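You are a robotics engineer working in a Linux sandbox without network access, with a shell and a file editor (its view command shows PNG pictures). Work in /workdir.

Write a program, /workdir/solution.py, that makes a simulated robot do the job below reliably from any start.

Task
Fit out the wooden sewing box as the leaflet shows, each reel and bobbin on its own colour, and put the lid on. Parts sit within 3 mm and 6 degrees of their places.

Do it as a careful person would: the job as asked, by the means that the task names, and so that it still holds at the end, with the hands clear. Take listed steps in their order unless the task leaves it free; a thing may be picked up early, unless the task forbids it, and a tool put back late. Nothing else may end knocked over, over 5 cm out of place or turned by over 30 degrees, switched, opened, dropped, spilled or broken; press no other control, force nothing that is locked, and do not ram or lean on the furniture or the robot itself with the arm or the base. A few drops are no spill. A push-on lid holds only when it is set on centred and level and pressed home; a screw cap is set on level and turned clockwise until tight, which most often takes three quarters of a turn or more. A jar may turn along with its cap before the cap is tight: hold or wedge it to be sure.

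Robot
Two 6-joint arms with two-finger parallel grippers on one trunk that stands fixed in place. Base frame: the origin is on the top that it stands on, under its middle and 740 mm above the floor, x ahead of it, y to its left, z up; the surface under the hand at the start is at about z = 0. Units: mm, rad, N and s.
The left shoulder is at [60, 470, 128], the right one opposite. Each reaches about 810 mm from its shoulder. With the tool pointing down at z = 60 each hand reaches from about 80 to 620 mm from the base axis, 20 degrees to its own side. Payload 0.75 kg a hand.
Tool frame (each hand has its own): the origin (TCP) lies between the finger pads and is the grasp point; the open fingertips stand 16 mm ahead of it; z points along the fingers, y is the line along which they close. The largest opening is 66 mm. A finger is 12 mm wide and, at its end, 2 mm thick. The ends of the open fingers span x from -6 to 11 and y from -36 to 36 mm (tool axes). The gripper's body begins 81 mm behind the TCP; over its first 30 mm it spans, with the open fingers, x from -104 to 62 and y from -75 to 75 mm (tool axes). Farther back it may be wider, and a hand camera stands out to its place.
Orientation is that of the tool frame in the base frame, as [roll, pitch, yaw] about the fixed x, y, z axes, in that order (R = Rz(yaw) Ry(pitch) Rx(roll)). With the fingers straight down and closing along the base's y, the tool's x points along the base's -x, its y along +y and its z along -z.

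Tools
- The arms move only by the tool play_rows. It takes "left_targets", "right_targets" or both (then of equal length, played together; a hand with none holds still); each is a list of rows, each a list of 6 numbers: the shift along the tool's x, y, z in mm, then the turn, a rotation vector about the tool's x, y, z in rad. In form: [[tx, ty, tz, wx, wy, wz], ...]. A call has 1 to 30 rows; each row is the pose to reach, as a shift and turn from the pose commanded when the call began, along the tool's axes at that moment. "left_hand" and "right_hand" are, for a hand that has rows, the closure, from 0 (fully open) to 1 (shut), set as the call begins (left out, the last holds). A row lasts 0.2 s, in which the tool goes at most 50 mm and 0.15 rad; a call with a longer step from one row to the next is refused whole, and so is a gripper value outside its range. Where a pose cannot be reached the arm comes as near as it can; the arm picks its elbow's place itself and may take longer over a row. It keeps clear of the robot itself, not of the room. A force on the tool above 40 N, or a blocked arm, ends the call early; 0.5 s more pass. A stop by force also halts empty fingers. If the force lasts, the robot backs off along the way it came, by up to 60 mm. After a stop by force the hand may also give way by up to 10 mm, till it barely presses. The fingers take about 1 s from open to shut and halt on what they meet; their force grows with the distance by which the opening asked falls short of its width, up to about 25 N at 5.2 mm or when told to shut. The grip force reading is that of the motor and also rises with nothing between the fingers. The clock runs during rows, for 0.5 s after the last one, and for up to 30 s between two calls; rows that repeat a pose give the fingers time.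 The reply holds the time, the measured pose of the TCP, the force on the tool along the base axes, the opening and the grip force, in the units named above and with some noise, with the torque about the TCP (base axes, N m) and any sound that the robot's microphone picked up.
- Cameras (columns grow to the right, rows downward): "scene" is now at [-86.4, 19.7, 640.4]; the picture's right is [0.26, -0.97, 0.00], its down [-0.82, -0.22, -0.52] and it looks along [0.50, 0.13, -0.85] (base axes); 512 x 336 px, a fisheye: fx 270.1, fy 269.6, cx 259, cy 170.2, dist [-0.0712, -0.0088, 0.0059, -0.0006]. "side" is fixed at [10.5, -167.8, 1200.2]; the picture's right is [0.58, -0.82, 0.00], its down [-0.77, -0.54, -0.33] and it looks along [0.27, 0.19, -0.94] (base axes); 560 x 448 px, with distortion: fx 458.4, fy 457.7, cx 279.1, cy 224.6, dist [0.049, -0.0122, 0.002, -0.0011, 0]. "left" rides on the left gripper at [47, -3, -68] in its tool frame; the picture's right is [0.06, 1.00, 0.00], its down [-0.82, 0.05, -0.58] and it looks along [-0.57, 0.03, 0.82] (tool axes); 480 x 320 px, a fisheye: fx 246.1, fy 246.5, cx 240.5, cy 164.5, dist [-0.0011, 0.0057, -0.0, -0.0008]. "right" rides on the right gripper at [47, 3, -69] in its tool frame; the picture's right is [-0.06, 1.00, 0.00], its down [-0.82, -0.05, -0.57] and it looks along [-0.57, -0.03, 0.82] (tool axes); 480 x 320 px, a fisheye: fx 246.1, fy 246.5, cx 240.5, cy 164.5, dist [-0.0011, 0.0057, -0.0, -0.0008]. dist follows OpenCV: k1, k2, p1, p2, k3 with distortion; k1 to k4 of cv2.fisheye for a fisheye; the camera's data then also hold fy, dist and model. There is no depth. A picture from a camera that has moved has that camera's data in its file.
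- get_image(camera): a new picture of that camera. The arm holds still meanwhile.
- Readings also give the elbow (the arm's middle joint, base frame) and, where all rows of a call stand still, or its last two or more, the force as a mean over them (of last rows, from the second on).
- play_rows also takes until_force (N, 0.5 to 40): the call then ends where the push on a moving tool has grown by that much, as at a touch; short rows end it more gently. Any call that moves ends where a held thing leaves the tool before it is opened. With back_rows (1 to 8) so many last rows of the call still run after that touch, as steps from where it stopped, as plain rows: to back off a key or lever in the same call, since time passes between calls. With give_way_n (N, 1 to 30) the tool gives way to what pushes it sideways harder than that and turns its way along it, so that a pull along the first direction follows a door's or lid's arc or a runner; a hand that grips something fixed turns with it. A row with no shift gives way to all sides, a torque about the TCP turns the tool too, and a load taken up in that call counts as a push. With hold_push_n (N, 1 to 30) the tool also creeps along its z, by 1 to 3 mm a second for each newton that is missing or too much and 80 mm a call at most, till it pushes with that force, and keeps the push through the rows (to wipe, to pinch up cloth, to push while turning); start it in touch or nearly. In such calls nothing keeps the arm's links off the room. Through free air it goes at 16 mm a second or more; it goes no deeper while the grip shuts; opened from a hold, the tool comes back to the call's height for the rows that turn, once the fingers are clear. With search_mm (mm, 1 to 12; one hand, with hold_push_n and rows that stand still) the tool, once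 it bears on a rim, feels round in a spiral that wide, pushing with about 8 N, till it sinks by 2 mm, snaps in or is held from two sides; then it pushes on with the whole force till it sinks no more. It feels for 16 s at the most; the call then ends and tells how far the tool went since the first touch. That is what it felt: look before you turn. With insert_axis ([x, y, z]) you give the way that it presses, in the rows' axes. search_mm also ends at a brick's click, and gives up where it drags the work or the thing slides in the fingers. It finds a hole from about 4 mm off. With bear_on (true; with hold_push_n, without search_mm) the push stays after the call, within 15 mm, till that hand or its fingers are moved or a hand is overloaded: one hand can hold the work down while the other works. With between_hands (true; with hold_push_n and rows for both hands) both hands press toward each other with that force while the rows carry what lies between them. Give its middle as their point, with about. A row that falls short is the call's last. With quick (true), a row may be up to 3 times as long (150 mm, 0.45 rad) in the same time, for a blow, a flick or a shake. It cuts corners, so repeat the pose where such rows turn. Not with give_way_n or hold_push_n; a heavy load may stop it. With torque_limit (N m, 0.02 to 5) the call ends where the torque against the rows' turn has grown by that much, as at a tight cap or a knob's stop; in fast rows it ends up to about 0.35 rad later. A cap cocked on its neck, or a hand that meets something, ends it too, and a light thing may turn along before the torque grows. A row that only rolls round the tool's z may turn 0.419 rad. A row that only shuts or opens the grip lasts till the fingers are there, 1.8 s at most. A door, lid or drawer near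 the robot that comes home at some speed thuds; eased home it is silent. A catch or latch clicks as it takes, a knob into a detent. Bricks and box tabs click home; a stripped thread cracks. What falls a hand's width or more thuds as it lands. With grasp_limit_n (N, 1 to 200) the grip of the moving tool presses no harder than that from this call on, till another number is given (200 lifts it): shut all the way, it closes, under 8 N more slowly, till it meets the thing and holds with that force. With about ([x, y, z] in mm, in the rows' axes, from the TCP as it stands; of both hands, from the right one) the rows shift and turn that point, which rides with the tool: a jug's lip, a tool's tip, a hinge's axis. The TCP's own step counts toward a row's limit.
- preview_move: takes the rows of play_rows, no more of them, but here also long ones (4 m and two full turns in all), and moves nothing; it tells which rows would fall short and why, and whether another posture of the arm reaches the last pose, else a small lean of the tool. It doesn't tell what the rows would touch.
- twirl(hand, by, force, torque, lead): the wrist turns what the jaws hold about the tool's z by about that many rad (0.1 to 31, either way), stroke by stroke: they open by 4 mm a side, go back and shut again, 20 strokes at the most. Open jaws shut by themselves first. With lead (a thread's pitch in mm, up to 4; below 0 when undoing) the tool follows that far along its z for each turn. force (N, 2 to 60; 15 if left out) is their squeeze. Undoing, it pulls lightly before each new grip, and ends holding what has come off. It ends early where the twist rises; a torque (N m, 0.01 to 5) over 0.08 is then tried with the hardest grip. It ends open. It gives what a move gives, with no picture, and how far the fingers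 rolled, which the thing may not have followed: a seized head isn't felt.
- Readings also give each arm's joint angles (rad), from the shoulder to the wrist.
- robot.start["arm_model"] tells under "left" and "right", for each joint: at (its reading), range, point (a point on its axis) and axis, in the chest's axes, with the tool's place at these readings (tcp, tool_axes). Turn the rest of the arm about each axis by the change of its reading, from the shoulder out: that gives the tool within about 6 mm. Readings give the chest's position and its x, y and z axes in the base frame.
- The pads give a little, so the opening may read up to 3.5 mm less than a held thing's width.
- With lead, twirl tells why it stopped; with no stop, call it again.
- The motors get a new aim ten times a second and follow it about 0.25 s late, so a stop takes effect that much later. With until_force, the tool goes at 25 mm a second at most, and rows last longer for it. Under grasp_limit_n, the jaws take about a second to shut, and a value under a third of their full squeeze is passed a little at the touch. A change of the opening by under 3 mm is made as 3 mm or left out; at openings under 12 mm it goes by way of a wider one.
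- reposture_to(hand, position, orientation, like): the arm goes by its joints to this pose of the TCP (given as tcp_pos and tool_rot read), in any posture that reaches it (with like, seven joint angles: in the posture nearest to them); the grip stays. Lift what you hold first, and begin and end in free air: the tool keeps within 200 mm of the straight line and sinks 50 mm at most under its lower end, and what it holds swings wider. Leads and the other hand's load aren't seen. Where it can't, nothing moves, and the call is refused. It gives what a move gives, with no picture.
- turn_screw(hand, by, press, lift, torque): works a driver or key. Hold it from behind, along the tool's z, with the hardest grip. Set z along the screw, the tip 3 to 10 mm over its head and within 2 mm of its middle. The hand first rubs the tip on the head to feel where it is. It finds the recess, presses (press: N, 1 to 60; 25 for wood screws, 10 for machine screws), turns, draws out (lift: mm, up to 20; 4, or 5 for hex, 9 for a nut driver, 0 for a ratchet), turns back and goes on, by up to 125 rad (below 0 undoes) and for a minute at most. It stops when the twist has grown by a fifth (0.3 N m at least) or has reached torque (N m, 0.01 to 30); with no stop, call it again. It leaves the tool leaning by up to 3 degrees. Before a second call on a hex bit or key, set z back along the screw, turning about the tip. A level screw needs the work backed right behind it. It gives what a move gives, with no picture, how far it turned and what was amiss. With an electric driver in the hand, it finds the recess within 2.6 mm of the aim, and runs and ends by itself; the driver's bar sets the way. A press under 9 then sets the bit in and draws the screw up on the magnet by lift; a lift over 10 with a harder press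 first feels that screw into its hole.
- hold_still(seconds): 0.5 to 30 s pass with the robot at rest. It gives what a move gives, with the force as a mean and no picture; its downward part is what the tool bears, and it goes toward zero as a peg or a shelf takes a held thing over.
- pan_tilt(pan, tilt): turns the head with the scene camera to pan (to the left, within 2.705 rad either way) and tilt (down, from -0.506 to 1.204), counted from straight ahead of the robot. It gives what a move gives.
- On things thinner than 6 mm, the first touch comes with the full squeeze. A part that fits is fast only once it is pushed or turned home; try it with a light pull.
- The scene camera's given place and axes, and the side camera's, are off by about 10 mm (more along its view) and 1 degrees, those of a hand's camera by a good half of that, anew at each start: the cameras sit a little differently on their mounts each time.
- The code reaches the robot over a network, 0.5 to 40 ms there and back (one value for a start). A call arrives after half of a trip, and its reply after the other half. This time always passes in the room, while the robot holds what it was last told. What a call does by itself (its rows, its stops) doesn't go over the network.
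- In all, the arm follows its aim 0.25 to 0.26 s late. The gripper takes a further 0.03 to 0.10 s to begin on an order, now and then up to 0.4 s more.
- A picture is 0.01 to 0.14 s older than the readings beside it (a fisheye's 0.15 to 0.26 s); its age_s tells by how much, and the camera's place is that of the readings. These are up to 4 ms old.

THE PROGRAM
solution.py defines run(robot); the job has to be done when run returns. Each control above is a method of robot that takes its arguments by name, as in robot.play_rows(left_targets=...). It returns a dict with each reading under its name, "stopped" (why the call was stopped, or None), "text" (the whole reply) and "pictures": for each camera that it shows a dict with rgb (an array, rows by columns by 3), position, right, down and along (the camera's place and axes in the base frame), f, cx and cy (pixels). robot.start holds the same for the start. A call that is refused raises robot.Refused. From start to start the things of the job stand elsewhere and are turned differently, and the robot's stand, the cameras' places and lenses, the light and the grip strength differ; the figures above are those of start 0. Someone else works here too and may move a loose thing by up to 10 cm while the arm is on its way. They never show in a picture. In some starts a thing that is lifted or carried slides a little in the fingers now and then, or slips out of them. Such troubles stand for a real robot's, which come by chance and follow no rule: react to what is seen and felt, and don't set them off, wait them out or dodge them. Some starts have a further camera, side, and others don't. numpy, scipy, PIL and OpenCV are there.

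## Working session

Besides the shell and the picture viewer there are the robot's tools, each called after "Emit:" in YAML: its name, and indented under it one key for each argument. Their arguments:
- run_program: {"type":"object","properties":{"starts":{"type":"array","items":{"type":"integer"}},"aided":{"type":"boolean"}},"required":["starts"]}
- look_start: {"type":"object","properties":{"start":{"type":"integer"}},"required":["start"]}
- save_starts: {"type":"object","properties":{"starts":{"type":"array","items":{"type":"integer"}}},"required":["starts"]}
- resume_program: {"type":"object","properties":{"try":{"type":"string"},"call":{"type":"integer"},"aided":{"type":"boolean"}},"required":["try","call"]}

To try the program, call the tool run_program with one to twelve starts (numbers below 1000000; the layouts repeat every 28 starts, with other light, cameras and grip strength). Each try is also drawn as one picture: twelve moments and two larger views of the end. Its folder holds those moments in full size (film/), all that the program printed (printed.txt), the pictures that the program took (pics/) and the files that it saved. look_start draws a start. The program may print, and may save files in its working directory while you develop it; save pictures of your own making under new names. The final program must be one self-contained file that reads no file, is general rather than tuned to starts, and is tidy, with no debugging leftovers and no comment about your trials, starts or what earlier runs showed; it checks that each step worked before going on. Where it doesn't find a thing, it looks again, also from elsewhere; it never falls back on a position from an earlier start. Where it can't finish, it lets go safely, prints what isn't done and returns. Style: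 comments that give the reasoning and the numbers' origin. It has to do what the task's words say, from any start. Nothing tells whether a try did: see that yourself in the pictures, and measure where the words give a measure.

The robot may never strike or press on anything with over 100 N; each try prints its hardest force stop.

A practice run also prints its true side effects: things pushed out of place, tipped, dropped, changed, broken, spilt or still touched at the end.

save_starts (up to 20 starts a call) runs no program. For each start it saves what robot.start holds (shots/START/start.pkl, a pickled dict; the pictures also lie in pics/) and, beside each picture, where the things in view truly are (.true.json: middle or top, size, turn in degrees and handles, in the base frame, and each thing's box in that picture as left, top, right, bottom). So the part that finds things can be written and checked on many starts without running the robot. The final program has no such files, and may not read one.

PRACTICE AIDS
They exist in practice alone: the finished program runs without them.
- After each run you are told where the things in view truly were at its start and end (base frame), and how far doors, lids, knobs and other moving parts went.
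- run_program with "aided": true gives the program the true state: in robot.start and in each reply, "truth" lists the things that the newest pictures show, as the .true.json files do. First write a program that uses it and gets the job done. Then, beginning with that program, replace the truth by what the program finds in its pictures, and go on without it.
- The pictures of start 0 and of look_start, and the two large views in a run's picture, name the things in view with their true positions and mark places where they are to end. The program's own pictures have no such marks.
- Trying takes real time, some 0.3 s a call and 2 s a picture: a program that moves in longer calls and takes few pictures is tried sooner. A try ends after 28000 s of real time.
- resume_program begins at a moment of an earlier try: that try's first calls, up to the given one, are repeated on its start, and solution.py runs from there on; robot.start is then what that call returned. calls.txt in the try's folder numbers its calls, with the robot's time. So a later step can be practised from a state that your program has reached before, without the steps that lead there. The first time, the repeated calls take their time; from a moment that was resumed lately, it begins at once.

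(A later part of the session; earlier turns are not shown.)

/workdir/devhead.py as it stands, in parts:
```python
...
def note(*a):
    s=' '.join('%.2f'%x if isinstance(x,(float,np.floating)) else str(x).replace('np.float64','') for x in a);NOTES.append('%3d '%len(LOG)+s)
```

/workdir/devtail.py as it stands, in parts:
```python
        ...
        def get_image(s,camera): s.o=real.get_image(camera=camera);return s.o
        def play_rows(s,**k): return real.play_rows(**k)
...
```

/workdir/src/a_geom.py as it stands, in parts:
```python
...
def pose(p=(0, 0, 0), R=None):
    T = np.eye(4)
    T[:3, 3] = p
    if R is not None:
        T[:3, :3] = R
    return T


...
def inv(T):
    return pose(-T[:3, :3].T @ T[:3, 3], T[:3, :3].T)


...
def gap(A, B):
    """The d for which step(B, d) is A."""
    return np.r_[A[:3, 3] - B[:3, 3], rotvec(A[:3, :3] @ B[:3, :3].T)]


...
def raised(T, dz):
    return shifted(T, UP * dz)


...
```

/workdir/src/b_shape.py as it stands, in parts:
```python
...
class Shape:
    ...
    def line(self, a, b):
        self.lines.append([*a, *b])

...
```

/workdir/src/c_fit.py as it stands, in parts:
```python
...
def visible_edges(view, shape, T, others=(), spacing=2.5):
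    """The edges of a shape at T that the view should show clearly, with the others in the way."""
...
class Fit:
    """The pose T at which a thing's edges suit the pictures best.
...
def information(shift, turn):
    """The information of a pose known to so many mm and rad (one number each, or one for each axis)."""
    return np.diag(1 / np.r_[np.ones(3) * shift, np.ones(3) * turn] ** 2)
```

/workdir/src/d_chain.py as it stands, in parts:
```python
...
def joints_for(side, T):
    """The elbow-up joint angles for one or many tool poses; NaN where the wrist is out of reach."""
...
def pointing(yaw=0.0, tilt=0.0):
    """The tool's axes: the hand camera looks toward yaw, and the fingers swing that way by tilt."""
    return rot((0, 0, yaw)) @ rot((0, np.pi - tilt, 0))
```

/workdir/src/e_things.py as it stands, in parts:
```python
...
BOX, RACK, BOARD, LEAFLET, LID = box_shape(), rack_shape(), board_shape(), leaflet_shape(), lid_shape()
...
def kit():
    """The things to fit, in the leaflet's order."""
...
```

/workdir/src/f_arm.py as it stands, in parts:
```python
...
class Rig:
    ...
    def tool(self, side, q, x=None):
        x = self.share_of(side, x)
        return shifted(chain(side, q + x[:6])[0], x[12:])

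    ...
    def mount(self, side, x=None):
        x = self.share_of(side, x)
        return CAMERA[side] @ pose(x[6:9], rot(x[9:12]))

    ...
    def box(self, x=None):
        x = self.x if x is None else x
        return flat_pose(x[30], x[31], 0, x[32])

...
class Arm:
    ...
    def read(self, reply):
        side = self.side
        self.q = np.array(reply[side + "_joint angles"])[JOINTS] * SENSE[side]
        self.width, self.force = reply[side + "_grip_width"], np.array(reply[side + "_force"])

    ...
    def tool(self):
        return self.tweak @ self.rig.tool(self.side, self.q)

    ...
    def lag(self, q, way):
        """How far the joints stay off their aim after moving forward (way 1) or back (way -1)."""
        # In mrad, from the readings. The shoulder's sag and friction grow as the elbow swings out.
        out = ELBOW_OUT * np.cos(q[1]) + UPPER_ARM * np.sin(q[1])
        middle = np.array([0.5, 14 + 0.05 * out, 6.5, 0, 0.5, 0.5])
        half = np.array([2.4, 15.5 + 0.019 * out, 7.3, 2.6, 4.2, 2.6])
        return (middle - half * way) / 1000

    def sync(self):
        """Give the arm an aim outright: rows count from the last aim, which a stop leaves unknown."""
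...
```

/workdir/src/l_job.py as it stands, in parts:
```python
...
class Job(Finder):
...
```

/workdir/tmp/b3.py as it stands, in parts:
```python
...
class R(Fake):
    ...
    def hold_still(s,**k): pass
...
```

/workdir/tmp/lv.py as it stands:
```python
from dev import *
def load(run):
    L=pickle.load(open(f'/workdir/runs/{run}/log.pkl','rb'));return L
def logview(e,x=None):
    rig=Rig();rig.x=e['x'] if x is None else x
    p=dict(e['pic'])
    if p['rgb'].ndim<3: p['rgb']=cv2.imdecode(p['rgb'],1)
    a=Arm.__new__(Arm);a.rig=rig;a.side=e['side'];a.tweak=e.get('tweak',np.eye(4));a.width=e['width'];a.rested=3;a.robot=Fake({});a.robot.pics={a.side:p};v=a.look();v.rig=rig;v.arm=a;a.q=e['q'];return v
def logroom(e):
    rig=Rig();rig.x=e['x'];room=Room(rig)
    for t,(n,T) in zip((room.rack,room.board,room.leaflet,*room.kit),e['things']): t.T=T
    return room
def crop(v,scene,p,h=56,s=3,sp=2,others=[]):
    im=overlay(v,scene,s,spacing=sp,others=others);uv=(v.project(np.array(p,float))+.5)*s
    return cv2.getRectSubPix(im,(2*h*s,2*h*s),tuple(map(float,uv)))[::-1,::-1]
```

Emit:
run_program:
  starts: [0,9,12,20]

```text
start 0: the program ran to its end; ended at 1523 s after 1319 calls; force stops 0; side effects: sewing box lid is still touched; picture: runs/019_start0/film.png
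truly, at the start (base frame, mm): wooden sewing box middle [238.0, 85.0, 34.0], turned -5.0 degrees; long divider middle [296.0, -140.0, 30.0], turned -13.0 degrees; short divider middle [303.0, -109.0, 30.0], turned -13.0 degrees; short divider middle [310.0, -78.0, 30.0], turned -13.0 degrees; red cotton reel middle [151.0, 360.0, 22.0], turned -7.0 degrees; red plastic bobbin middle [354.0, 265.0, 21.0], turned -90.0 degrees; blue cotton reel middle [444.0, 389.0, 30.0], turned 32.0 degrees; blue plastic bobbin middle [354.0, 445.0, 21.0], turned -90.0 degrees; green cotton reel middle [229.0, 552.0, 22.0], turned -65.0 degrees; green plastic bobbin middle [354.0, 385.0, 21.0], turned -90.0 degrees; yellow cotton reel middle [560.0, 431.0, 22.0], turned 176.0 degrees; yellow plastic bobbin middle [354.0, 325.0, 21.0], turned -90.0 degrees; pincushion middle [282.0, 443.0, 26.0], turned -90.0 degrees; round tape measure middle [471.0, -34.0, 11.0], turned 32.0 degrees; silver thimble middle [292.0, 556.0, 11.0], turned -156.0 degrees; needle case middle [440.0, 257.0, 33.0], turned 51.0 degrees
truly, at the end (base frame, mm): wooden sewing box middle [242.0, 79.0, 34.0], turned -7.0 degrees; long divider middle [242.0, 79.0, 32.0], turned 173.0 degrees; short divider middle [198.0, 84.0, 32.0], turned -97.0 degrees; short divider middle [286.0, 74.0, 32.0], turned -97.0 degrees; red cotton reel middle [139.0, 135.0, 32.0], turned 58.0 degrees; red plastic bobbin middle [230.0, 143.0, 44.0], turned -128.0 degrees; blue cotton reel middle [354.0, 109.0, 32.0], turned 26.0 degrees; blue plastic bobbin middle [264.0, 101.0, 44.0], turned -175.0 degrees; green cotton reel middle [314.0, 114.0, 32.0], turned -103.0 degrees; green plastic bobbin middle [226.0, 105.0,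 44.0], turned -65.0 degrees; yellow cotton reel middle [180.0, 130.0, 32.0], turned -12.0 degrees; yellow plastic bobbin middle [268.0, 139.0, 44.0], turned -154.0 degrees; pincushion middle [150.0, 44.0, 28.0], turned 129.0 degrees; round tape measure middle [324.0, 25.0, 21.0], turned -40.0 degrees; silver thimble middle [216.0, 36.0, 41.0], turned 89.0 degrees; needle case middle [256.0, 33.0, 35.0], turned -16.0 degrees
the pose is out of reach
there is no room for the hand as it holds the short divider
there is no room for the hand as it holds the short divider
there is no room for the hand as it holds the short divider
the pose is out of reach
the hand would come too near to the robot
the hand would come too near to the robot
the hand would come too near to the robot
the tape measure would not go in
there is no clear way for the left arm
the thimble would not go in
the pose is out of reach
there is no room for the hand as it holds the short divider
there is no room for the hand as it holds the short divider
there is no room for the hand as it holds the short divider
there is no clear way for the right arm
there is no clear way for the right arm
there is no clear way for the right arm
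there is no clear way for the right arm
the lid has slipped
Not done: lid
cpu 108 pictures 374

start 9: the program crashed; ended at 1761 s after 1529 calls; force stops 10, the hardest at 59 N; side effects: silver thimble is still touched; silver thimble does not stay where it was left; picture: runs/019_start9/film.png
truly, at the start (base frame, mm): wooden sewing box middle [241.0, 6.0, 34.0], turned 32.0 degrees; long divider middle [230.0, -263.0, 30.0], turned -12.0 degrees; short divider middle [237.0, -231.0, 30.0], turned -12.0 degrees; short divider middle [243.0, -200.0, 30.0], turned -12.0 degrees; red cotton reel middle [444.0, 360.0, 22.0], turned -31.0 degrees; red plastic bobbin middle [304.0, 215.0, 21.0], turned -90.0 degrees; blue cotton reel middle [128.0, 265.0, 22.0], turned 119.0 degrees; blue plastic bobbin middle [304.0, 395.0, 21.0], turned -90.0 degrees; green cotton reel middle [289.0, 544.0, 22.0], turned -10.0 degrees; green plastic bobbin middle [304.0, 335.0, 21.0], turned -90.0 degrees; yellow cotton reel middle [478.0, 260.0, 22.0], turned -167.0 degrees; yellow plastic bobbin middle [304.0, 275.0, 21.0], turned -90.0 degrees; pincushion middle [224.0, 408.0, 26.0], turned -147.0 degrees; round tape measure middle [198.0, 219.0, 19.0], turned -113.0 degrees; silver thimble middle [390.0, 319.0, 19.0], turned -170.0 degrees; needle case middle [339.0, 525.0, 25.0], turned -2.0 degrees
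truly, at the end (base frame, mm): wooden sewing box middle [228.0, -38.0, 34.0], turned 53.0 degrees; long divider middle [221.0, -38.0, 48.0], turned 28.0 degrees; short divider middle [262.0, -107.0, 26.0], turned 53.0 degrees; short divider middle [240.0, -226.0, 30.0], turned -6.0 degrees; red cotton reel middle [463.0, 486.0, 22.0], turned -76.0 degrees; red plastic bobbin middle [284.0, 252.0, 21.0], turned -95.0 degrees; blue cotton reel middle [257.0, 75.0, 32.0], turned 150.0 degrees; blue plastic bobbin middle [299.0, 431.0, 21.0], turned -95.0 degrees; green cotton reel middle [233.0, 42.0, 32.0], turned 7.0 degrees; green plastic bobbin middle [294.0, 371.0, 21.0], turned -95.0 degrees; yellow cotton reel middle [138.0, 118.0, 22.0], turned 147.0 degrees; yellow plastic bobbin middle [289.0, 311.0, 21.0], turned -95.0 degrees; pincushion middle [220.0, 450.0, 26.0], turned -152.0 degrees; round tape measure middle [179.0, 262.0, 19.0], turned -118.0 degrees; silver thimble middle [364.0, 6.0, 138.0], turned 7.0 degrees; needle case middle [273.0, -49.0, 37.0], turned 94.0 degrees
nd): the arm was blocked (upper arm on something outside); the commanded pose is now the measured one
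stopped in row 8 (left hand): the arm was blocked (upper arm on something outside); the commanded pose is now the measured one
stopped in row 7 (left hand): the arm was blocked (upper arm on something outside); the commanded pose is now the measured one
cpu 144 pictures 422
Traceback (most recent call last):
  File "solution.py", line 2388, in run
    try: (globals().get('run2') or _run)(robot)
         ~~~~~~~~~~~~~~~~~~~~~~~~~~~~~~~^^^^^^^
  File "solution.py", line 2338, in run
    job.work()
    ~~~~~~~~^^
  File "solution.py", line 2325, in work
    self.fit_in(thing)
    ~~~~~~~~~~~^^^^^^^
  File "solution.py", line 2308, in fit_in
    self.deliver(arm)
    ~~~~~~~~~~~~^^^^^
  File "solution.py", line 2244, in deliver
    self.insert(arm, inv(plan.box @ thing.seat) @ plan.goal)
    ~~~~~~~~~~~^^^^^^^^^^^^^^^^^^^^^^^^^^^^^^^^^^^^^^^^^^^^^
  File "solution.py", line 2178, in insert
    helper = self.arrive(arm, goal)
  File "solution.py", line 2132, in arrive
    self.travel(arm, above(T @ inv(arm.hold), T))
    ~~~~~~~~~~~^^^^^^^^^^^^^^^^^^^^^^^^^^^^^^^^^^
  File "solution.py", line 1540, in travel
    arm.follow(path, 42, rest, **options)
    ~~~~~~~~~~^^^^^^^^^^^^^^^^^^^^^^^^^^^
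  File "solution.py", line 865, in follow
    self.play(aims[1:] + aims[-1:] * rest, **options)
    ~~~~~~~~~^^^^^^^^^^^^^^^^^^^^^^^^^^^^^^^^^^^^^^^^
  File "solution.py", line 843, in play
    self.sync()
    ~~~~~~~~~^^
  File "solution.py", line 826, in sync
    self.read(self.robot.reposture_to(
              ~~~~~~~~~~~~~~~~~~~~~~~^
Refused: it found no way there; nothing moved

start 12: the program ran to its end; ended at 1190 s after 983 calls; force stops 0; side effects: divider long is still touched; picture: runs/019_start12/film.png
truly, at the start (base frame, mm): wooden sewing box middle [378.0, 55.0, 34.0], turned -80.0 degrees; long divider middle [252.0, -209.0, 30.0], turned 2.0 degrees; short divider middle [251.0, -177.0, 30.0], turned 2.0 degrees; short divider middle [250.0, -145.0, 30.0], turned 2.0 degrees; red cotton reel middle [136.0, 296.0, 22.0], turned -18.0 degrees; red plastic bobbin middle [354.0, 265.0, 21.0], turned -90.0 degrees; blue cotton reel middle [477.0, 286.0, 22.0], turned -166.0 degrees; blue plastic bobbin middle [354.0, 445.0, 21.0], turned -90.0 degrees; green cotton reel middle [312.0, 388.0, 30.0], turned -17.0 degrees; green plastic bobbin middle [354.0, 385.0, 21.0], turned -90.0 degrees; yellow cotton reel middle [568.0, 481.0, 22.0], turned 117.0 degrees; yellow plastic bobbin middle [354.0, 325.0, 21.0], turned -90.0 degrees; pincushion middle [518.0, 360.0, 18.0], turned 150.0 degrees; round tape measure middle [135.0, 171.0, 11.0], turned 57.0 degrees; silver thimble middle [229.0, 25.0, 11.0], turned 106.0 degrees; needle case middle [203.0, 486.0, 25.0], turned -54.0 degrees
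truly, at the end (base frame, mm): wooden sewing box middle [385.0, 35.0, 34.0], turned -75.0 degrees; long divider middle [159.0, -33.0, 26.0], turned -34.0 degrees; short divider middle [373.0, 77.0, 32.0], turned -165.0 degrees; short divider middle [396.0, -8.0, 32.0], turned -165.0 degrees; red cotton reel middle [399.0, 151.0, 32.0], turned 46.0 degrees; red plastic bobbin middle [440.0, 70.0, 44.0], turned -44.0 degrees; blue cotton reel middle [455.0, -58.0, 32.0], turned 148.0 degrees; blue plastic bobbin middle [413.0, 23.0, 44.0], turned 163.0 degrees; green cotton reel middle [445.0, -19.0, 32.0], turned -80.0 degrees; green plastic bobbin middle [403.0, 60.0, 44.0], turned -149.0 degrees; yellow cotton reel middle [409.0, 113.0, 32.0], turned 11.0 degrees; yellow plastic bobbin middle [450.0, 33.0, 44.0], turned 139.0 degrees; pincushion middle [320.0, 109.0, 28.0], turned -45.0 degrees; round tape measure middle [364.0, -61.0, 21.0], turned 87.0 degrees; silver thimble middle [338.0, 43.0, 41.0], turned 137.0 degrees; needle case middle [348.0, 4.0, 35.0], turned 7.0 degrees
the pose is out of reach
there is no room for the hand as it holds the long divider
there is no room for the hand as it holds the long divider
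there is no room for the hand as it holds the long divider
the long divider is not to be found
stopped in row 16 (left hand): the arm was blocked (upper arm on something outside); the commanded pose is now the measured one
the needle case would not go in
the hand would come too near to the robot
the needle case would not go in
the long divider is not to be found
the long divider is not to be found
the long divider is not to be found
the long divider is not to be found
the long divider is not to be found
Not done: long divider, lid
cpu 86 pictures 272

start 20: the program ran to its end; ended at 1405 s after 1225 calls; force stops 0; side effects: none; picture: runs/019_start20/film.png
truly, at the start (base frame, mm): wooden sewing box middle [233.0, 3.0, 34.0], turned 96.0 degrees; long divider middle [311.0, -250.0, 30.0], turned 6.0 degrees; short divider middle [307.0, -218.0, 30.0], turned 6.0 degrees; short divider middle [304.0, -186.0, 30.0], turned 6.0 degrees; red cotton reel middle [199.0, 335.0, 30.0], turned -136.0 degrees; red plastic bobbin middle [304.0, 215.0, 21.0], turned -90.0 degrees; blue cotton reel middle [321.0, 484.0, 22.0], turned -78.0 degrees; blue plastic bobbin middle [304.0, 395.0, 21.0], turned -90.0 degrees; green cotton reel middle [260.0, 349.0, 30.0], turned -128.0 degrees; green plastic bobbin middle [304.0, 335.0, 21.0], turned -90.0 degrees; yellow cotton reel middle [219.0, 494.0, 22.0], turned 109.0 degrees; yellow plastic bobbin middle [304.0, 275.0, 21.0], turned -90.0 degrees; pincushion middle [535.0, 334.0, 18.0], turned 158.0 degrees; round tape measure middle [116.0, 240.0, 11.0], turned -26.0 degrees; silver thimble middle [446.0, 393.0, 11.0], turned 59.0 degrees; needle case middle [343.0, 332.0, 33.0], turned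 -70.0 degrees
truly, at the end (base frame, mm): wooden sewing box middle [228.0, 0.0, 34.0], turned 96.0 degrees; long divider middle [229.0, 0.0, 32.0], turned 96.0 degrees; short divider middle [234.0, -44.0, 32.0], turned 6.0 degrees; short divider middle [224.0, 43.0, 32.0], turned -174.0 degrees; red cotton reel middle [197.0, -113.0, 32.0], turned -155.0 degrees; red plastic bobbin middle [168.0, -26.0, 44.0], turned 6.0 degrees; blue cotton reel middle [173.0, 102.0, 32.0], turned -160.0 degrees; blue plastic bobbin middle [201.0, 16.0, 44.0], turned 97.0 degrees; green cotton reel middle [177.0, 62.0, 32.0], turned -180.0 degrees; green plastic bobbin middle [206.0, -22.0, 44.0], turned -70.0 degrees; yellow cotton reel middle [192.0, -72.0, 32.0], turned 11.0 degrees; yellow plastic bobbin middle [164.0, 11.0, 44.0], turned 96.0 degrees; pincushion middle [284.0, -84.0, 29.0], turned 142.0 degrees; round tape measure middle [262.0, 92.0, 21.0], turned -169.0 degrees; silver thimble middle [276.0, -15.0, 41.0], turned 6.0 degrees; needle case middle [271.0, 25.0, 35.0], turned -118.0 degrees
the hand would come too near to the robot
there is no clear way for the left arm
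there is no clear way for the left arm
there is no clear way for the left arm
stopped in row 14 (left hand): the arm was blocked (upper arm on something outside); the commanded pose is now the measured one
stopped in row 3 (left hand): the arm was blocked (upper arm on something outside); the commanded pose is now the measured one
there is no clear way for the left arm
stopped in row 15 (left hand): the arm was blocked (upper arm on something outside); the commanded pose is now the measured one
there is no clear way for the left arm
stopped in row 26 (left hand): the arm was blocked (upper arm on something outside); the commanded pose is now the measured one
the needle case would not go in
The box is fitted out and its lid is on.
cpu 115 pictures 364
```

```bash
cd /workdir; sed -n 1,400p runs/019_start0/notes.txt | grep -v "check\|large\|found\|sweep\|calibrate" | sed 's/np.float64//g' | cut -c1-130 | head -130
```

```text
  1 mount 1.00
  2 mount 1.00
  2 box 0.87
  2 rack 0.84
  2 lid 0.90
  2 wall 0 750.00
  2 wall 1 618.00
 17 == long divider right hand 5.15 [ 295.1 -143.     8. ] 0.00
 18 refit long divider 147 0.86 [ 1.6 -0.5  0.8]
 19 refit long divider 186 0.96 [-0.7  0.4 -0.3]
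 19 grasp [ 0.7 -0.7 -0.5] 3.00
 20 load 56 0.38 0.45 [-0.2 -0.4  0.3  0.   0.  -0. ] w 3.00
 21 load 35 0.71 0.71 [-0. -0.  0.  0. -0. -0.] w 3.00
 22 refit long divider 129 0.57 [-1.1 -0.   0.2]
 23 refit long divider 155 0.54 [-0.2 -0.   0.2]
 23 grasp [ 0.   0.8 -1.8] 3.00
 24 load 117 0.62 0.62 [ 0.   0.2  0.3  0.  -0.  -0. ] w 3.00
 24 spin 0.24 0.24
 25 load 114 0.38 0.39 [-0.   0.1 -0.   0.  -0.   0. ] w 3.00
 28 load 148 0.45 0.72 [ 1.3 -0.1 -0.5 -0.   0.  -0. ] w 3.00
 28 arrive [(866, (0.84)), (1341, (0.91))]
 30 load 242 0.69 0.68 [-0.   0.1 -0.  -0.   0.  -0. ] w 3.00
 30 off [-0.2  0.3 62.3] [ 0.2 -0.2 -0.1] [(855, (0.82)), (1235, (0.91))] [-4.7  8.5 -0.3]
 32 load 246 0.70 0.70 [ 0. -0.  0. -0.  0.  0.] w 3.00
 32 off [ 0.5 -1.3 63.7] [-0.1 -0.4 -0.2] [(862, (0.82)), (1234, (0.92))] [-4.9  7.2 -0.1]
 34 load 245 0.68 0.67 [-0.1 -0.   0.1 -0.   0.   0. ] w 3.00
 34 off [-0.6 -1.6 62.7] [-0.1 -0.1 -0.1] [(861, (0.82)), (1218, (0.9))] [ 1.4 -2.2  2.8]
 36 load 253 0.72 0.73 [-0.   0.2 -0.4  0.  -0.  -0. ] w 3.00
 36 off [-1.4  1.4 53.1] [1.3 0.5 0. ] [(812, (0.82)), (1055, (0.9))] [-1.1  5.1  0.2]
 38 load 259 0.65 0.68 [ 0.1 -0.1 -0.4 -0.  -0.   0. ] w 3.00
 38 off [-0.1  0.  53.2] [ 1.   0.7 -0.2] [(809, (0.82)), (1048, (0.9))] [ 0.6 -1.1  1.1]
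 40 load 267 0.68 0.70 [-0.   0.  -0.2  0.  -0.  -0. ] w 3.00
 40 off [ 0.9 -0.6 54.6] [0.9 0.8 0.1] [(813, (0.83)), (1073, (0.9))] [-5.1  7.9 -0.9]
 42 load 248 0.64 0.67 [ 0.1 -0.  -0.3 -0.  -0.   0. ] w 3.00
 42 off [ 0.   1.1 48.8] [ 1.6  1.2 -0.1] [(797, (0.83)), (1027, (0.91))] [-1.2  0.9  0.7]
 44 load 276 0.68 0.67 [-0.1  0.3 -0.1  0.  -0.  -0. ] w 3.00
 44 off [-0.1  0.3 45.4] [1.7 1.5 0.2] [(795, (0.83)), (981, (0.9))] [-2.2  1.6  1.5]
 46 load 151 0.50 0.70 [-0.1 -0.2 -0.2 -0.  -0.   0. ] w 3.00
 46 off [-0.5  1.5 40.8] [ 2.   2.3 -0. ] [(783, (0.85)), (930, (0.89))] [-2.8  2.5  1.1]
 48 load 268 0.64 0.62 [-0.2  0.4  0.4  0.  -0.  -0. ] w 3.00
 48 off [-0.   1.4  2.3] [ 0.8 -0.1  0.3] [(622, (0.85)), (827, (0.83))] [1.5 2.2 5.3]
 49 sits long divider 313 0.54 0.75 0.11
 49 == short divider right seat 7.40 [ 300.7 -111.4    8. ] 0.00
 50 refit short divider 76 1.00 [ 2.  -1.   0.2]
 51 refit short divider 86 0.99 [ 0.4 -0.2  0.6]
 51 grasp [-0.3 -0.3 -1.8] 3.00
 52 load 67 0.16 0.32 [ 0.1  0.1 -0.3  0.  -0.  -0. ] w 3.00
 52 spin 4.87 4.87
 53 load 65 0.34 0.50 [-2.8  0.  -3.8  0.   0.1  0. ] w 3.00
 56 load 112 0.36 0.60 [ 1.6  0.2  5.6 -0.  -0.1 -0. ] w 3.00
 56 arrive [(1122, (0.84)), (1211, (0.8))]
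 58 load 87 0.37 0.52 [ 0.2  0.  -0.4 -0.  -0.   0. ] w 3.00
 58 off [-0.4 -0.4 60.6] [-0.  -0.1  0.2] [(1014, (0.83)), (1168, (0.8))] [ 2.8 10.6  0.4]
 60 load 102 0.53 0.60 [-0.1  0.1  0.  -0.   0.   0. ] w 3.00
 60 off [-0.1  0.1 62. ] [ 0.4 -0.5 -0.2] [(1030, (0.82)), (1178, (0.8))] [1.8 8.1 0. ]
 62 load 78 0.50 0.63 [-0.2  0.1 -0.  -0.  -0.   0. ] w 3.00
 62 off [ 0.1  0.2 62. ] [ 0.5 -1.3 -0.1] [(1029, (0.83)), (1183, (0.8))] [2.7 9.8 1.5]
 64 load 100 0.51 0.61 [-0.  0.  0. -0. -0. -0.] w 3.00
 64 off [-1.1  1.6 55.9] [ 0.6 -0.5  0.2] [(954, (0.8)), (1173, (0.8))] [-1.9 -4.1  0.7]
 66 load 99 0.53 0.62 [-0. -0. -0.  0.  0.  0.] w 3.00
 66 off [ 0.4  0.6 51.1] [ 0.4 -0.3  0.1] [(897, (0.78)), (1184, (0.8))] [0.  2.3 2.1]
 68 load 98 0.56 0.67 [-0.1  0.  -0.  -0.   0.  -0. ] w 3.00
 68 off [ 0.2 -1.4 51.9] [ 0.5 -0.1 -0.2] [(909, (0.79)), (1180, (0.79))] [-2.4 -8.8  0. ]
 70 load 104 0.61 0.63 [-0.  -0.1 -0.   0.   0.   0. ] w 3.00
 70 off [ 0.1 -0.5 51.3] [ 0.8 -0.1 -0.1] [(911, (0.8)), (1177, (0.8))] [1.3 2.  2. ]
 72 load 136 0.54 0.49 [ 0.1 -0.   0.3  0.   0.  -0. ] w 3.00
 72 off [-0.7 -0.2 48.2] [0.7 0.4 0.2] [(898, (0.78)), (1152, (0.8))] [0.4 1.9 2.5]
 74 load 143 0.72 0.62 [ 0.  -0.1  0.4 -0.   0.  -0. ] w 3.00
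 74 off [-0.6 -0.3 45.3] [0.7 0.8 0.3] [(882, (0.77)), (1165, (0.78))] [-1.5 -1.8  0.5]
 76 load 132 0.71 0.73 [0.1 0.  0.2 0.  0.  0. ] w 3.00
 76 off [0.2 0.2 1.3] [-0.   0.2 -0.3] [(678, (0.68)), (1030, (0.78))] [ 0.5 -0.5  2. ]
 77 sits short divider 85 0.69 1.53 0.25
 77 == short divider right seat 1.28 [308.4 -80.4   8. ] 0.00
 78 refit short divider 96 0.38 [-0.9 -3.2  0.2]
 79 refit short divider 65 0.74 [-0.3 -1.1 -0.3]
 79 grasp [0.2 0.9 1.1] 3.00
 80 load 51 0.55 0.70 [ 0.5  0.  -0.6  0.   0.   0. ] w 3.00
 80 spin 0.28 0.28
 81 load 78 0.65 0.68 [ 0.  0. -0. -0.  0. -0.] w 3.00
 84 load 113 0.64 0.67 [-0.1  0.1  0.3 -0.   0.  -0. ] w 3.00
 84 arrive [(1010, (0.83)), (873, (0.84))]
 86 load 113 0.50 0.65 [-1.  -0.1  0.7  0.  -0.  -0. ] w 3.00
 86 off [ 0.9 -0.8 58.2] [-0.1 -0.   0.2] [(956, (0.83)), (793, (0.82))] [ 5.9 14.1  0.9]
 88 load 89 0.52 0.68 [ 0.1  0.2  0.6 -0.  -0.   0. ] w 3.00
 88 off [ 0.7  1.3 60.4] [-0.1 -1.2 -0.4] [(970, (0.83)), (827, (0.82))] [-0.2  0.6 -2.8]
 90 load 96 0.50 0.67 [-0.2 -0.  -0.3 -0.   0.  -0. ] w 3.00
 90 off [ 1.  -0.6 66.7] [-0.  -0.7  0.2] [(1008, (0.85)), (880, (0.84))] [ 0.6  2.3 -1.2]
 92 load 121 0.57 0.76 [ 0.   0.2  0.2 -0.  -0.  -0. ] w 3.00
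 92 off [ 0.4 -1.5 54.9] [ 0.3 -0.4  0.4] [(928, (0.82)), (758, (0.84))] [-4.2 -8.4  1.6]
 94 load 118 0.58 0.59 [-0.1  0.2 -0.8  0.  -0.   0. ] w 3.00
 94 off [-0.  -0.5 54.3] [ 0.3 -0.6 -0.6] [(913, (0.83)), (755, (0.83))] [-2.  -9.4  1.9]
 96 load 117 0.33 0.60 [-2.3 -0.1 -0.7 -0.  -0.1 -0. ] w 3.00
 96 off [ 2.5 -0.1 51.6] [ 0.9 -3.7  0.3] [(893, (0.82)), (738, (0.82))] [0.  1.  3.4]
 98 load 128 0.40 0.58 [-1.  -0.  -0.9  0.  -0.   0. ] w 3.00
 98 off [ 0.4  0.7 47.8] [ 0.7 -5.2  0.1] [(841, (0.8)), (737, (0.82))] [ 1.6  2.8 -2.6]
100 load 106 0.53 0.58 [ 0.  0. -0.  0. -0.  0.] w 3.00
100 off [ 0.3  1.7 47. ] [ 0.6 -5.1  0.1] [(842, (0.81)), (762, (0.83))] [ -4.5 -10.7  -2.2]
102 load 110 0.65 0.63 [-0.1 -0.3  0.3 -0.   0.  -0. ] w 3.00
102 off [ 0.4 -1.2 63.6] [0.2 0.  0.2] [(929, (0.78)), (876, (0.82))] [ -5.  -12.5  -1.9]
104 load 109 0.58 0.62 [-0.1 -0.1 -0.1  0.   0.  -0. ] w 3.00
104 off [ 2.4 -0.3 62.6] [-0.1  0.   0.3] [(930, (0.81)), (855, (0.83))] [-2.1 -5.2 -0.7]
106 load 151 0.19 0.67 [-4.2  0.  -5.1  0.  -0.1  0. ] w 3.00
106 off [ 0.7 -0.6 46.9] [ 0.2 -5.7 -0.3] [(823, (0.77)), (693, (0.8))] [-0.7 -0.9 -3. ]
108 load 104 0.46 0.66 [-0.6  0.2  1.6 -0.  -0.  -0. ] w 3.00
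108 off [ 2.   3.3 53.4] [ 0.8 -6.5  1.5] [(834, (0.78)), (831, (0.83))] [ 5.6 13.1  0.3]
110 load 102 0.54 0.57 [-0.  -0.2  0.1 -0.   0.   0. ] w 3.00
110 off [ 2.8  1.  59.6] [ 0.8 -7.1  1.2] [(858, (0.79)), (878, (0.84))] [-2.2 -3.6  0.6]
110 TROUBLE the pose is out of reach
110 spin inf inf
110 TROUBLE there is no room for the hand as it holds the short divider
110 spin inf inf
110 TROUBLE there is no room for the hand as it holds the short divider
110 spin inf inf
110 TROUBLE there is no room for the hand as it holds the short divider
110 spin 4.13 4.13
111 load 82 0.65 0.82 [-0.5 -0.3  1.9  0.  -0.  -0. ] w 3.00
112 == short divider right seat 1.60 [ 140. -160.    0.] 0.00
113 refit short divider 216 0.49 [1.3 1.  0.1]
114 refit short divider 226 0.83 [ 0.2 -0.4 -0.4]
114 grasp [-0.3 -0.8 -2.2] 3.00
115 load 69 0.36 0.57 [ 0.6 -0.6 -1.1  0.   0.  -0. ] w 3.00
115 spin 0.24 0.24
116 load 132 0.69 0.79 [-0.   0.5 -0.1 -0.  -0.   0. ] w 3.00
119 load 172 0.55 0.68 [-1.   0.6  1.4 -0.  -0.   0. ] w 3.00
119 arrive [(990, (0.84)), (883, (0.84))]
121 load 100 0.57 0.73 [ 0.7  0.3  0.7 -0.  -0.   0. ] w 3.00
121 off [-0.5 -0.2 61.8] [ 0.4 -0.6  0.8] [(968, (0.83)), (840, (0.83))] [ -3.8 -11.3  -2.9]
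123 load 116 0.72 0.66 [-0.   0.1 -0.1 -0.   0.   0. ] w 3.00
123 off [ 1.2 -0.6 63.4] [ 0.2 -0.7  1.2] [(986, (0.83)), (851, (0.84))] [ -5.2 -10.8  -2.2]
125 load 112 0.71 0.75 [-0.1  0.1 -0.  -0.  -0.   0. ] w 3.00
```

```bash
cd /workdir; cat > tmp/g2.py <<'E'
exec(open('tmp/lv.py').read())
run,side,a,b=sys.argv[1],sys.argv[2],int(sys.argv[3]),int(sys.argv[4])
L=load(run)['log'];x=L[b]['x'];prev=None
for i in range(a,b):
    e=L[i]
    if e['side']!=side or e['held'] is None: continue
    v=logview(dict(e,tweak=np.eye(4)),x);rig=v.rig;room=logroom(e);B=rig.box()
    others=[(t.shape,t.T) for t in room.kit[:3] if t.T is not None]
    fit=Fit(lambda T:[visible_edges(v,BOX,T,others)],B,information(5,.02),(6,4,2,2))
    cam=B@inv(fit.T)@v.T;tool=cam@inv(rig.mount(side));read=rig.tool(side,e['q'])
    P=tool@e['hold'];Q=read@e['hold']
    lagn=(e['q']-e['aim']-Arm.lag(None,e['q'],0))*1000
    print(i+1,'cam-read',gap(P,Q)[:3].round(1),(gap(P,Q)[3:]*1000).round(0),'dq',((e['q']-prev['q'])*1000).round(1) if prev else '','daim',((e['aim']-prev['aim'])*1000).round(1) if prev else '','lag',lagn.round(0));prev=e
E
./py tmp/g2.py 019_start0 right 82 110 | sed 's/  */ /g'; ./py tmp/g2.py 019_start0 left 28 48| sed 's/  */ /g'
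```

```text
83 cam-read [-0.8 -2.8 0.4] [ -0. 1. -15.] dq daim lag [ -1. -7. -15. -3. 7. 4.]
85 cam-read [-0.6 -2.5 0.4] [ -0. -0. -17.] dq [ -2. -12. 53. -1. -40. -4.] daim [ -4.6 -45. 43.1 -6.8 -35.3 1. ] lag [ 1. 26. -5. 3. 3. -1.]
87 cam-read [ 0.1 -2.9 -0.2] [ -1. -1. -18.] dq [ 4. -11. 12. -2. -7. 9.] daim [ 6.6 0. -10. 0. 0. 11.3] lag [-1. 15. 17. 1. -4. -3.]
89 cam-read [-0.1 -2.9 -0.3] [ -0. 1. -17.] dq [ -2. -3. -14. -2. 11. -7.] daim [ -5.9 0. 2.4 0. 0. -14.3] lag [ 3. 12. 0. -1. 7. 4.]
91 cam-read [ 0. -2.8 0.5] [ -0. -1. -17.] dq [-2. 21. -2. -1. -2. -3.] daim [ 0. 55.8 0. 0. 0. 0. ] lag [ 1. -23. -2. -2. 5. 1.]
93 cam-read [-0.2 -3.2 -0.1] [ -1. -0. -20.] dq [ 2. 5. -5. -2. 5. 10.] daim [11.2 0. -5.9 0. 0. 7.5] lag [ -9. -18. -1. -4. 10. 4.]
95 cam-read [-0.5 -3.5 0.4] [ -1. 1. -20.] dq [ 0. 3. 7. 3. -10. -12.] daim [-10.4 0. 13.4 0. 0. -3.8] lag [ 2. -15. -7. -1. -0. -4.]
97 cam-read [-0.2 -3.6 -0.4] [ -2. -1. -20.] dq [-2. 0. 14. 4. 0. -4.] daim [ 2. -34. 7.6 0. 0. -4.6] lag [-2. 19. -1. 3. -0. -4.]
99 cam-read [-0.1 -3.3 -0.3] [ -1. -0. -18.] dq [ 2. 0. 2. -2. 0. 4.] daim [ 0. 37.5 0. 0. 0. 4.2] lag [ -0. -18. 1. 1. -0. -4.]
101 cam-read [-0.5 -3.6 0.3] [ -1. 0. -20.] dq [ 12. 170. -386. -38. 296. 21.] daim [ 14.4 162.1 -374.2 -39.3 291. 18.7] lag [ -3. -12. -11. 2. 5. -2.]
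103 cam-read [-0.1 -3.7 -0.1] [ -2. 1. -20.] dq [ 4. 14. -25. -4. 9. 2.] daim [ -1.8 0. -11.7 0. 0. -0.8] lag [ 3. 2. -24. -2. 14. 1.]
105 cam-read [-0.8 -3.3 -0.5] [ -2. 2. -19.] dq [ -2. 5. 58. -2. -23. 3.] daim [-0. 0. 21.6 0. 0. 3. ] lag [ 1. 7. 13. -4. -9. 1.]
107 cam-read [-0.1 -0. 0.5] [-1. -1. -1.] dq [ 2. -31. 33. 4. -3. -7.] daim [ 2.6 -40.5 33. 0. 0. -6.7] lag [ 0. 17. 13. 0. -12. 1.]
109 cam-read [-0.5 0.6 0.2] [-0. -2. -0.] dq [ -4. -4. -12. 2. 5. 0.] daim [ 0. 34.8 0. 0. -6.7 4.2] lag [ -4. -22. 1. 2. -1. -3.]
29 cam-read [ 0.5 -0.9 0.2] [-3. 1. 2.] dq daim lag [ -1. -18. 6. 3. -2. -1.]
31 cam-read [ 0.3 -0.9 -0.1] [-2. 2. 2.] dq [ 0. 0. -5. 0. 0. 0.] daim [ 0. 0. -4.7 0. 0. 0. ] lag [ -1. -18. 6. 3. -2. -1.]
33 cam-read [ 1.1 -0.7 0.1] [-2. 1. 3.] dq [ 0. 2. 1. -5. 0. 0.] daim [-3.2 0. 13.3 0. 0. -2.4] lag [ 2. -16. -6. -2. -2. 2.]
35 cam-read [ 0.3 -0.9 -0.2] [-1. 2. 2.] dq [ 0. 19. 7. 5. -1. -2.] daim [-0.3 23.5 0.5 0. 0. -5. ] lag [ 2. -21. 0. 3. -3. 5.]
37 cam-read [ 0.5 -1.2 0.3] [-3. 1. 1.] dq [ 2. 5. -8. -3. 0. 5.] daim [ 6.5 0. -4.9 0. 0. 2.6] lag [ -2. -16. -3. -0. -3. 7.]
39 cam-read [ 0.2 -0.9 0. ] [-3. 1. 1.] dq [ 2. 2. -7. -2. 5. -2.] daim [ -4. 0. -13.2 0. 0. -2.5] lag [ 4. -14. 3. -2. 2. 8.]
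41 cam-read [ 0.4 -1. 0.2] [-3. 1. 0.] dq [-2. 9. 8. 5. -5. 0.] daim [ 5. 14.1 9.7 0. 0. 12. ] lag [ -3. -19. 2. 3. -3. -4.]
43 cam-read [ 0.8 -0.7 0. ] [-3. 0. 1.] dq [ 0. 5. 4. -2. -9. 0.] daim [ 0. 9.6 0. 0. -6.7 0. ] lag [ -3. -24. 6. 1. -5. -4.]
45 cam-read [ 0.4 -1.1 0.2] [-3. 2. 1.] dq [ 2. 11. 0. -1. 0. 2.] daim [ 0. 10.3 0. 0. 0. 0. ] lag [ -1. -23. 6. -0. -5. -2.]
47 cam-read [ 0.5 -0.7 0.5] [-1. 1. -0.] dq [ -6. 0. 124. 17. -175. -19.] daim [ -11.7 3. 130.7 13.4 -185.8 -20. ] lag [ 4. -26. -1. 4. 6. -1.]
```

```bash
cd /workdir; cat > exp6.py <<'E'
def run2(robot):
    J=Job(robot);a=J.arms['right'];R=[]
    for b in J.arms.values(): b.sync()
    def rec(tag,r):
        a.read(r);q=joints_for('right',pose(r['right_tcp_pos'],Rotation.from_euler('xyz',r['right_tool_rot']).as_matrix()))
        R.append((tag,r['time_s'],a.q.copy(),a.aim.copy(),np.array(r['right_tcp_pos']),np.array(r['right_force'])))
    for name,p in (('mid',(440,-400,190)),('far',(620,-400,190)),('near',(330,-420,190))):
        T=pose(p,pointing());a.line(raised(T,20),30,1);a.line(T,10,3)
        z=[[0.]*6]
        for k in range(12): rec(name+' row1',robot.play_rows(right_targets=z))
        for k in range(8): rec(name+' row5',robot.play_rows(right_targets=z*5))
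        for k in range(8): rec(name+' still',robot.hold_still(seconds=0.5))
        for k in range(4): time.sleep(1);rec(name+' pic',robot.get_image(camera='right'))
        for k in range(6): rec(name+' left',robot.play_rows(left_targets=z*2))
        for k in range(6): rec(name+' force',robot.play_rows(right_targets=z*2,until_force=20))
        for k in range(6): rec(name+' quick',robot.play_rows(right_targets=z*2,quick=True))
        for k in range(6): a.sync();rec(name+' sync',robot.hold_still(seconds=0.5))
    pickle.dump(R,open('r.pkl','wb'))
E
./build exp6.py
```

```text
(no output)
```

Emit:
run_program:
  starts: [0]

```text
start 0: the program crashed; ended at 35 s after 33 calls; force stops 0; side effects: none; picture: runs/020_start0/film.png
truly, at the start (base frame, mm): wooden sewing box middle [238.0, 85.0, 34.0], turned -5.0 degrees; long divider middle [296.0, -140.0, 30.0], turned -13.0 degrees; short divider middle [303.0, -109.0, 30.0], turned -13.0 degrees; short divider middle [310.0, -78.0, 30.0], turned -13.0 degrees; red cotton reel middle [151.0, 360.0, 22.0], turned -7.0 degrees; red plastic bobbin middle [354.0, 265.0, 21.0], turned -90.0 degrees; blue cotton reel middle [444.0, 389.0, 30.0], turned 32.0 degrees; blue plastic bobbin middle [354.0, 445.0, 21.0], turned -90.0 degrees; green cotton reel middle [229.0, 552.0, 22.0], turned -65.0 degrees; green plastic bobbin middle [354.0, 385.0, 21.0], turned -90.0 degrees; yellow cotton reel middle [560.0, 431.0, 22.0], turned 176.0 degrees; yellow plastic bobbin middle [354.0, 325.0, 21.0], turned -90.0 degrees; pincushion middle [282.0, 443.0, 26.0], turned -90.0 degrees; round tape measure middle [471.0, -34.0, 11.0], turned 32.0 degrees; silver thimble middle [292.0, 556.0,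 11.0], turned -156.0 degrees; needle case middle [440.0, 257.0, 33.0], turned 51.0 degrees
truly, at the end (base frame, mm): wooden sewing box middle [238.0, 85.0, 34.0], turned -5.0 degrees; long divider middle [296.0, -140.0, 30.0], turned -13.0 degrees; short divider middle [303.0, -109.0, 30.0], turned -13.0 degrees; short divider middle [310.0, -78.0, 30.0], turned -13.0 degrees; red cotton reel middle [151.0, 360.0, 22.0], turned -7.0 degrees; red plastic bobbin middle [354.0, 265.0, 21.0], turned -90.0 degrees; blue cotton reel middle [444.0, 389.0, 30.0], turned 32.0 degrees; blue plastic bobbin middle [354.0, 445.0, 21.0], turned -90.0 degrees; green cotton reel middle [229.0, 552.0, 22.0], turned -65.0 degrees; green plastic bobbin middle [354.0, 385.0, 21.0], turned -90.0 degrees; yellow cotton reel middle [560.0, 431.0, 22.0], turned 176.0 degrees; yellow plastic bobbin middle [354.0, 325.0, 21.0], turned -90.0 degrees; pincushion middle [282.0, 443.0, 26.0], turned -90.0 degrees; round tape measure middle [471.0, -34.0, 11.0], turned 32.0 degrees; silver thimble middle [292.0, 556.0, 11.0], turned -156.0 degrees; needle case middle [440.0, 257.0, 33.0], turned 51.0 degrees
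cpu 0 pictures 0
Traceback (most recent call last):
  File "solution.py", line 2406, in run
    try: (globals().get('run2') or _run)(robot)
         ~~~~~~~~~~~~~~~~~~~~~~~~~~~~~~~^^^^^^^
  File "solution.py", line 2360, in run2
    for k in range(4): time.sleep(1);rec(name+' pic',robot.get_image(camera='right'))
                                     ~~~^^^^^^^^^^^^^^^^^^^^^^^^^^^^^^^^^^^^^^^^^^^^^
  File "solution.py", line 2352, in rec
    a.read(r);q=joints_for('right',pose(r['right_tcp_pos'],Rotation.from_euler('xyz',r['right_tool_rot']).as_matrix()))
    ~~~~~~^^^
  File "solution.py", line 804, in read
    self.q = np.array(reply[side + "_joint angles"])[JOINTS] * SENSE[side]
                      ~~~~~^^^^^^^^^^^^^^^^^^^^^^^^
KeyError: 'right_joint angles'
```

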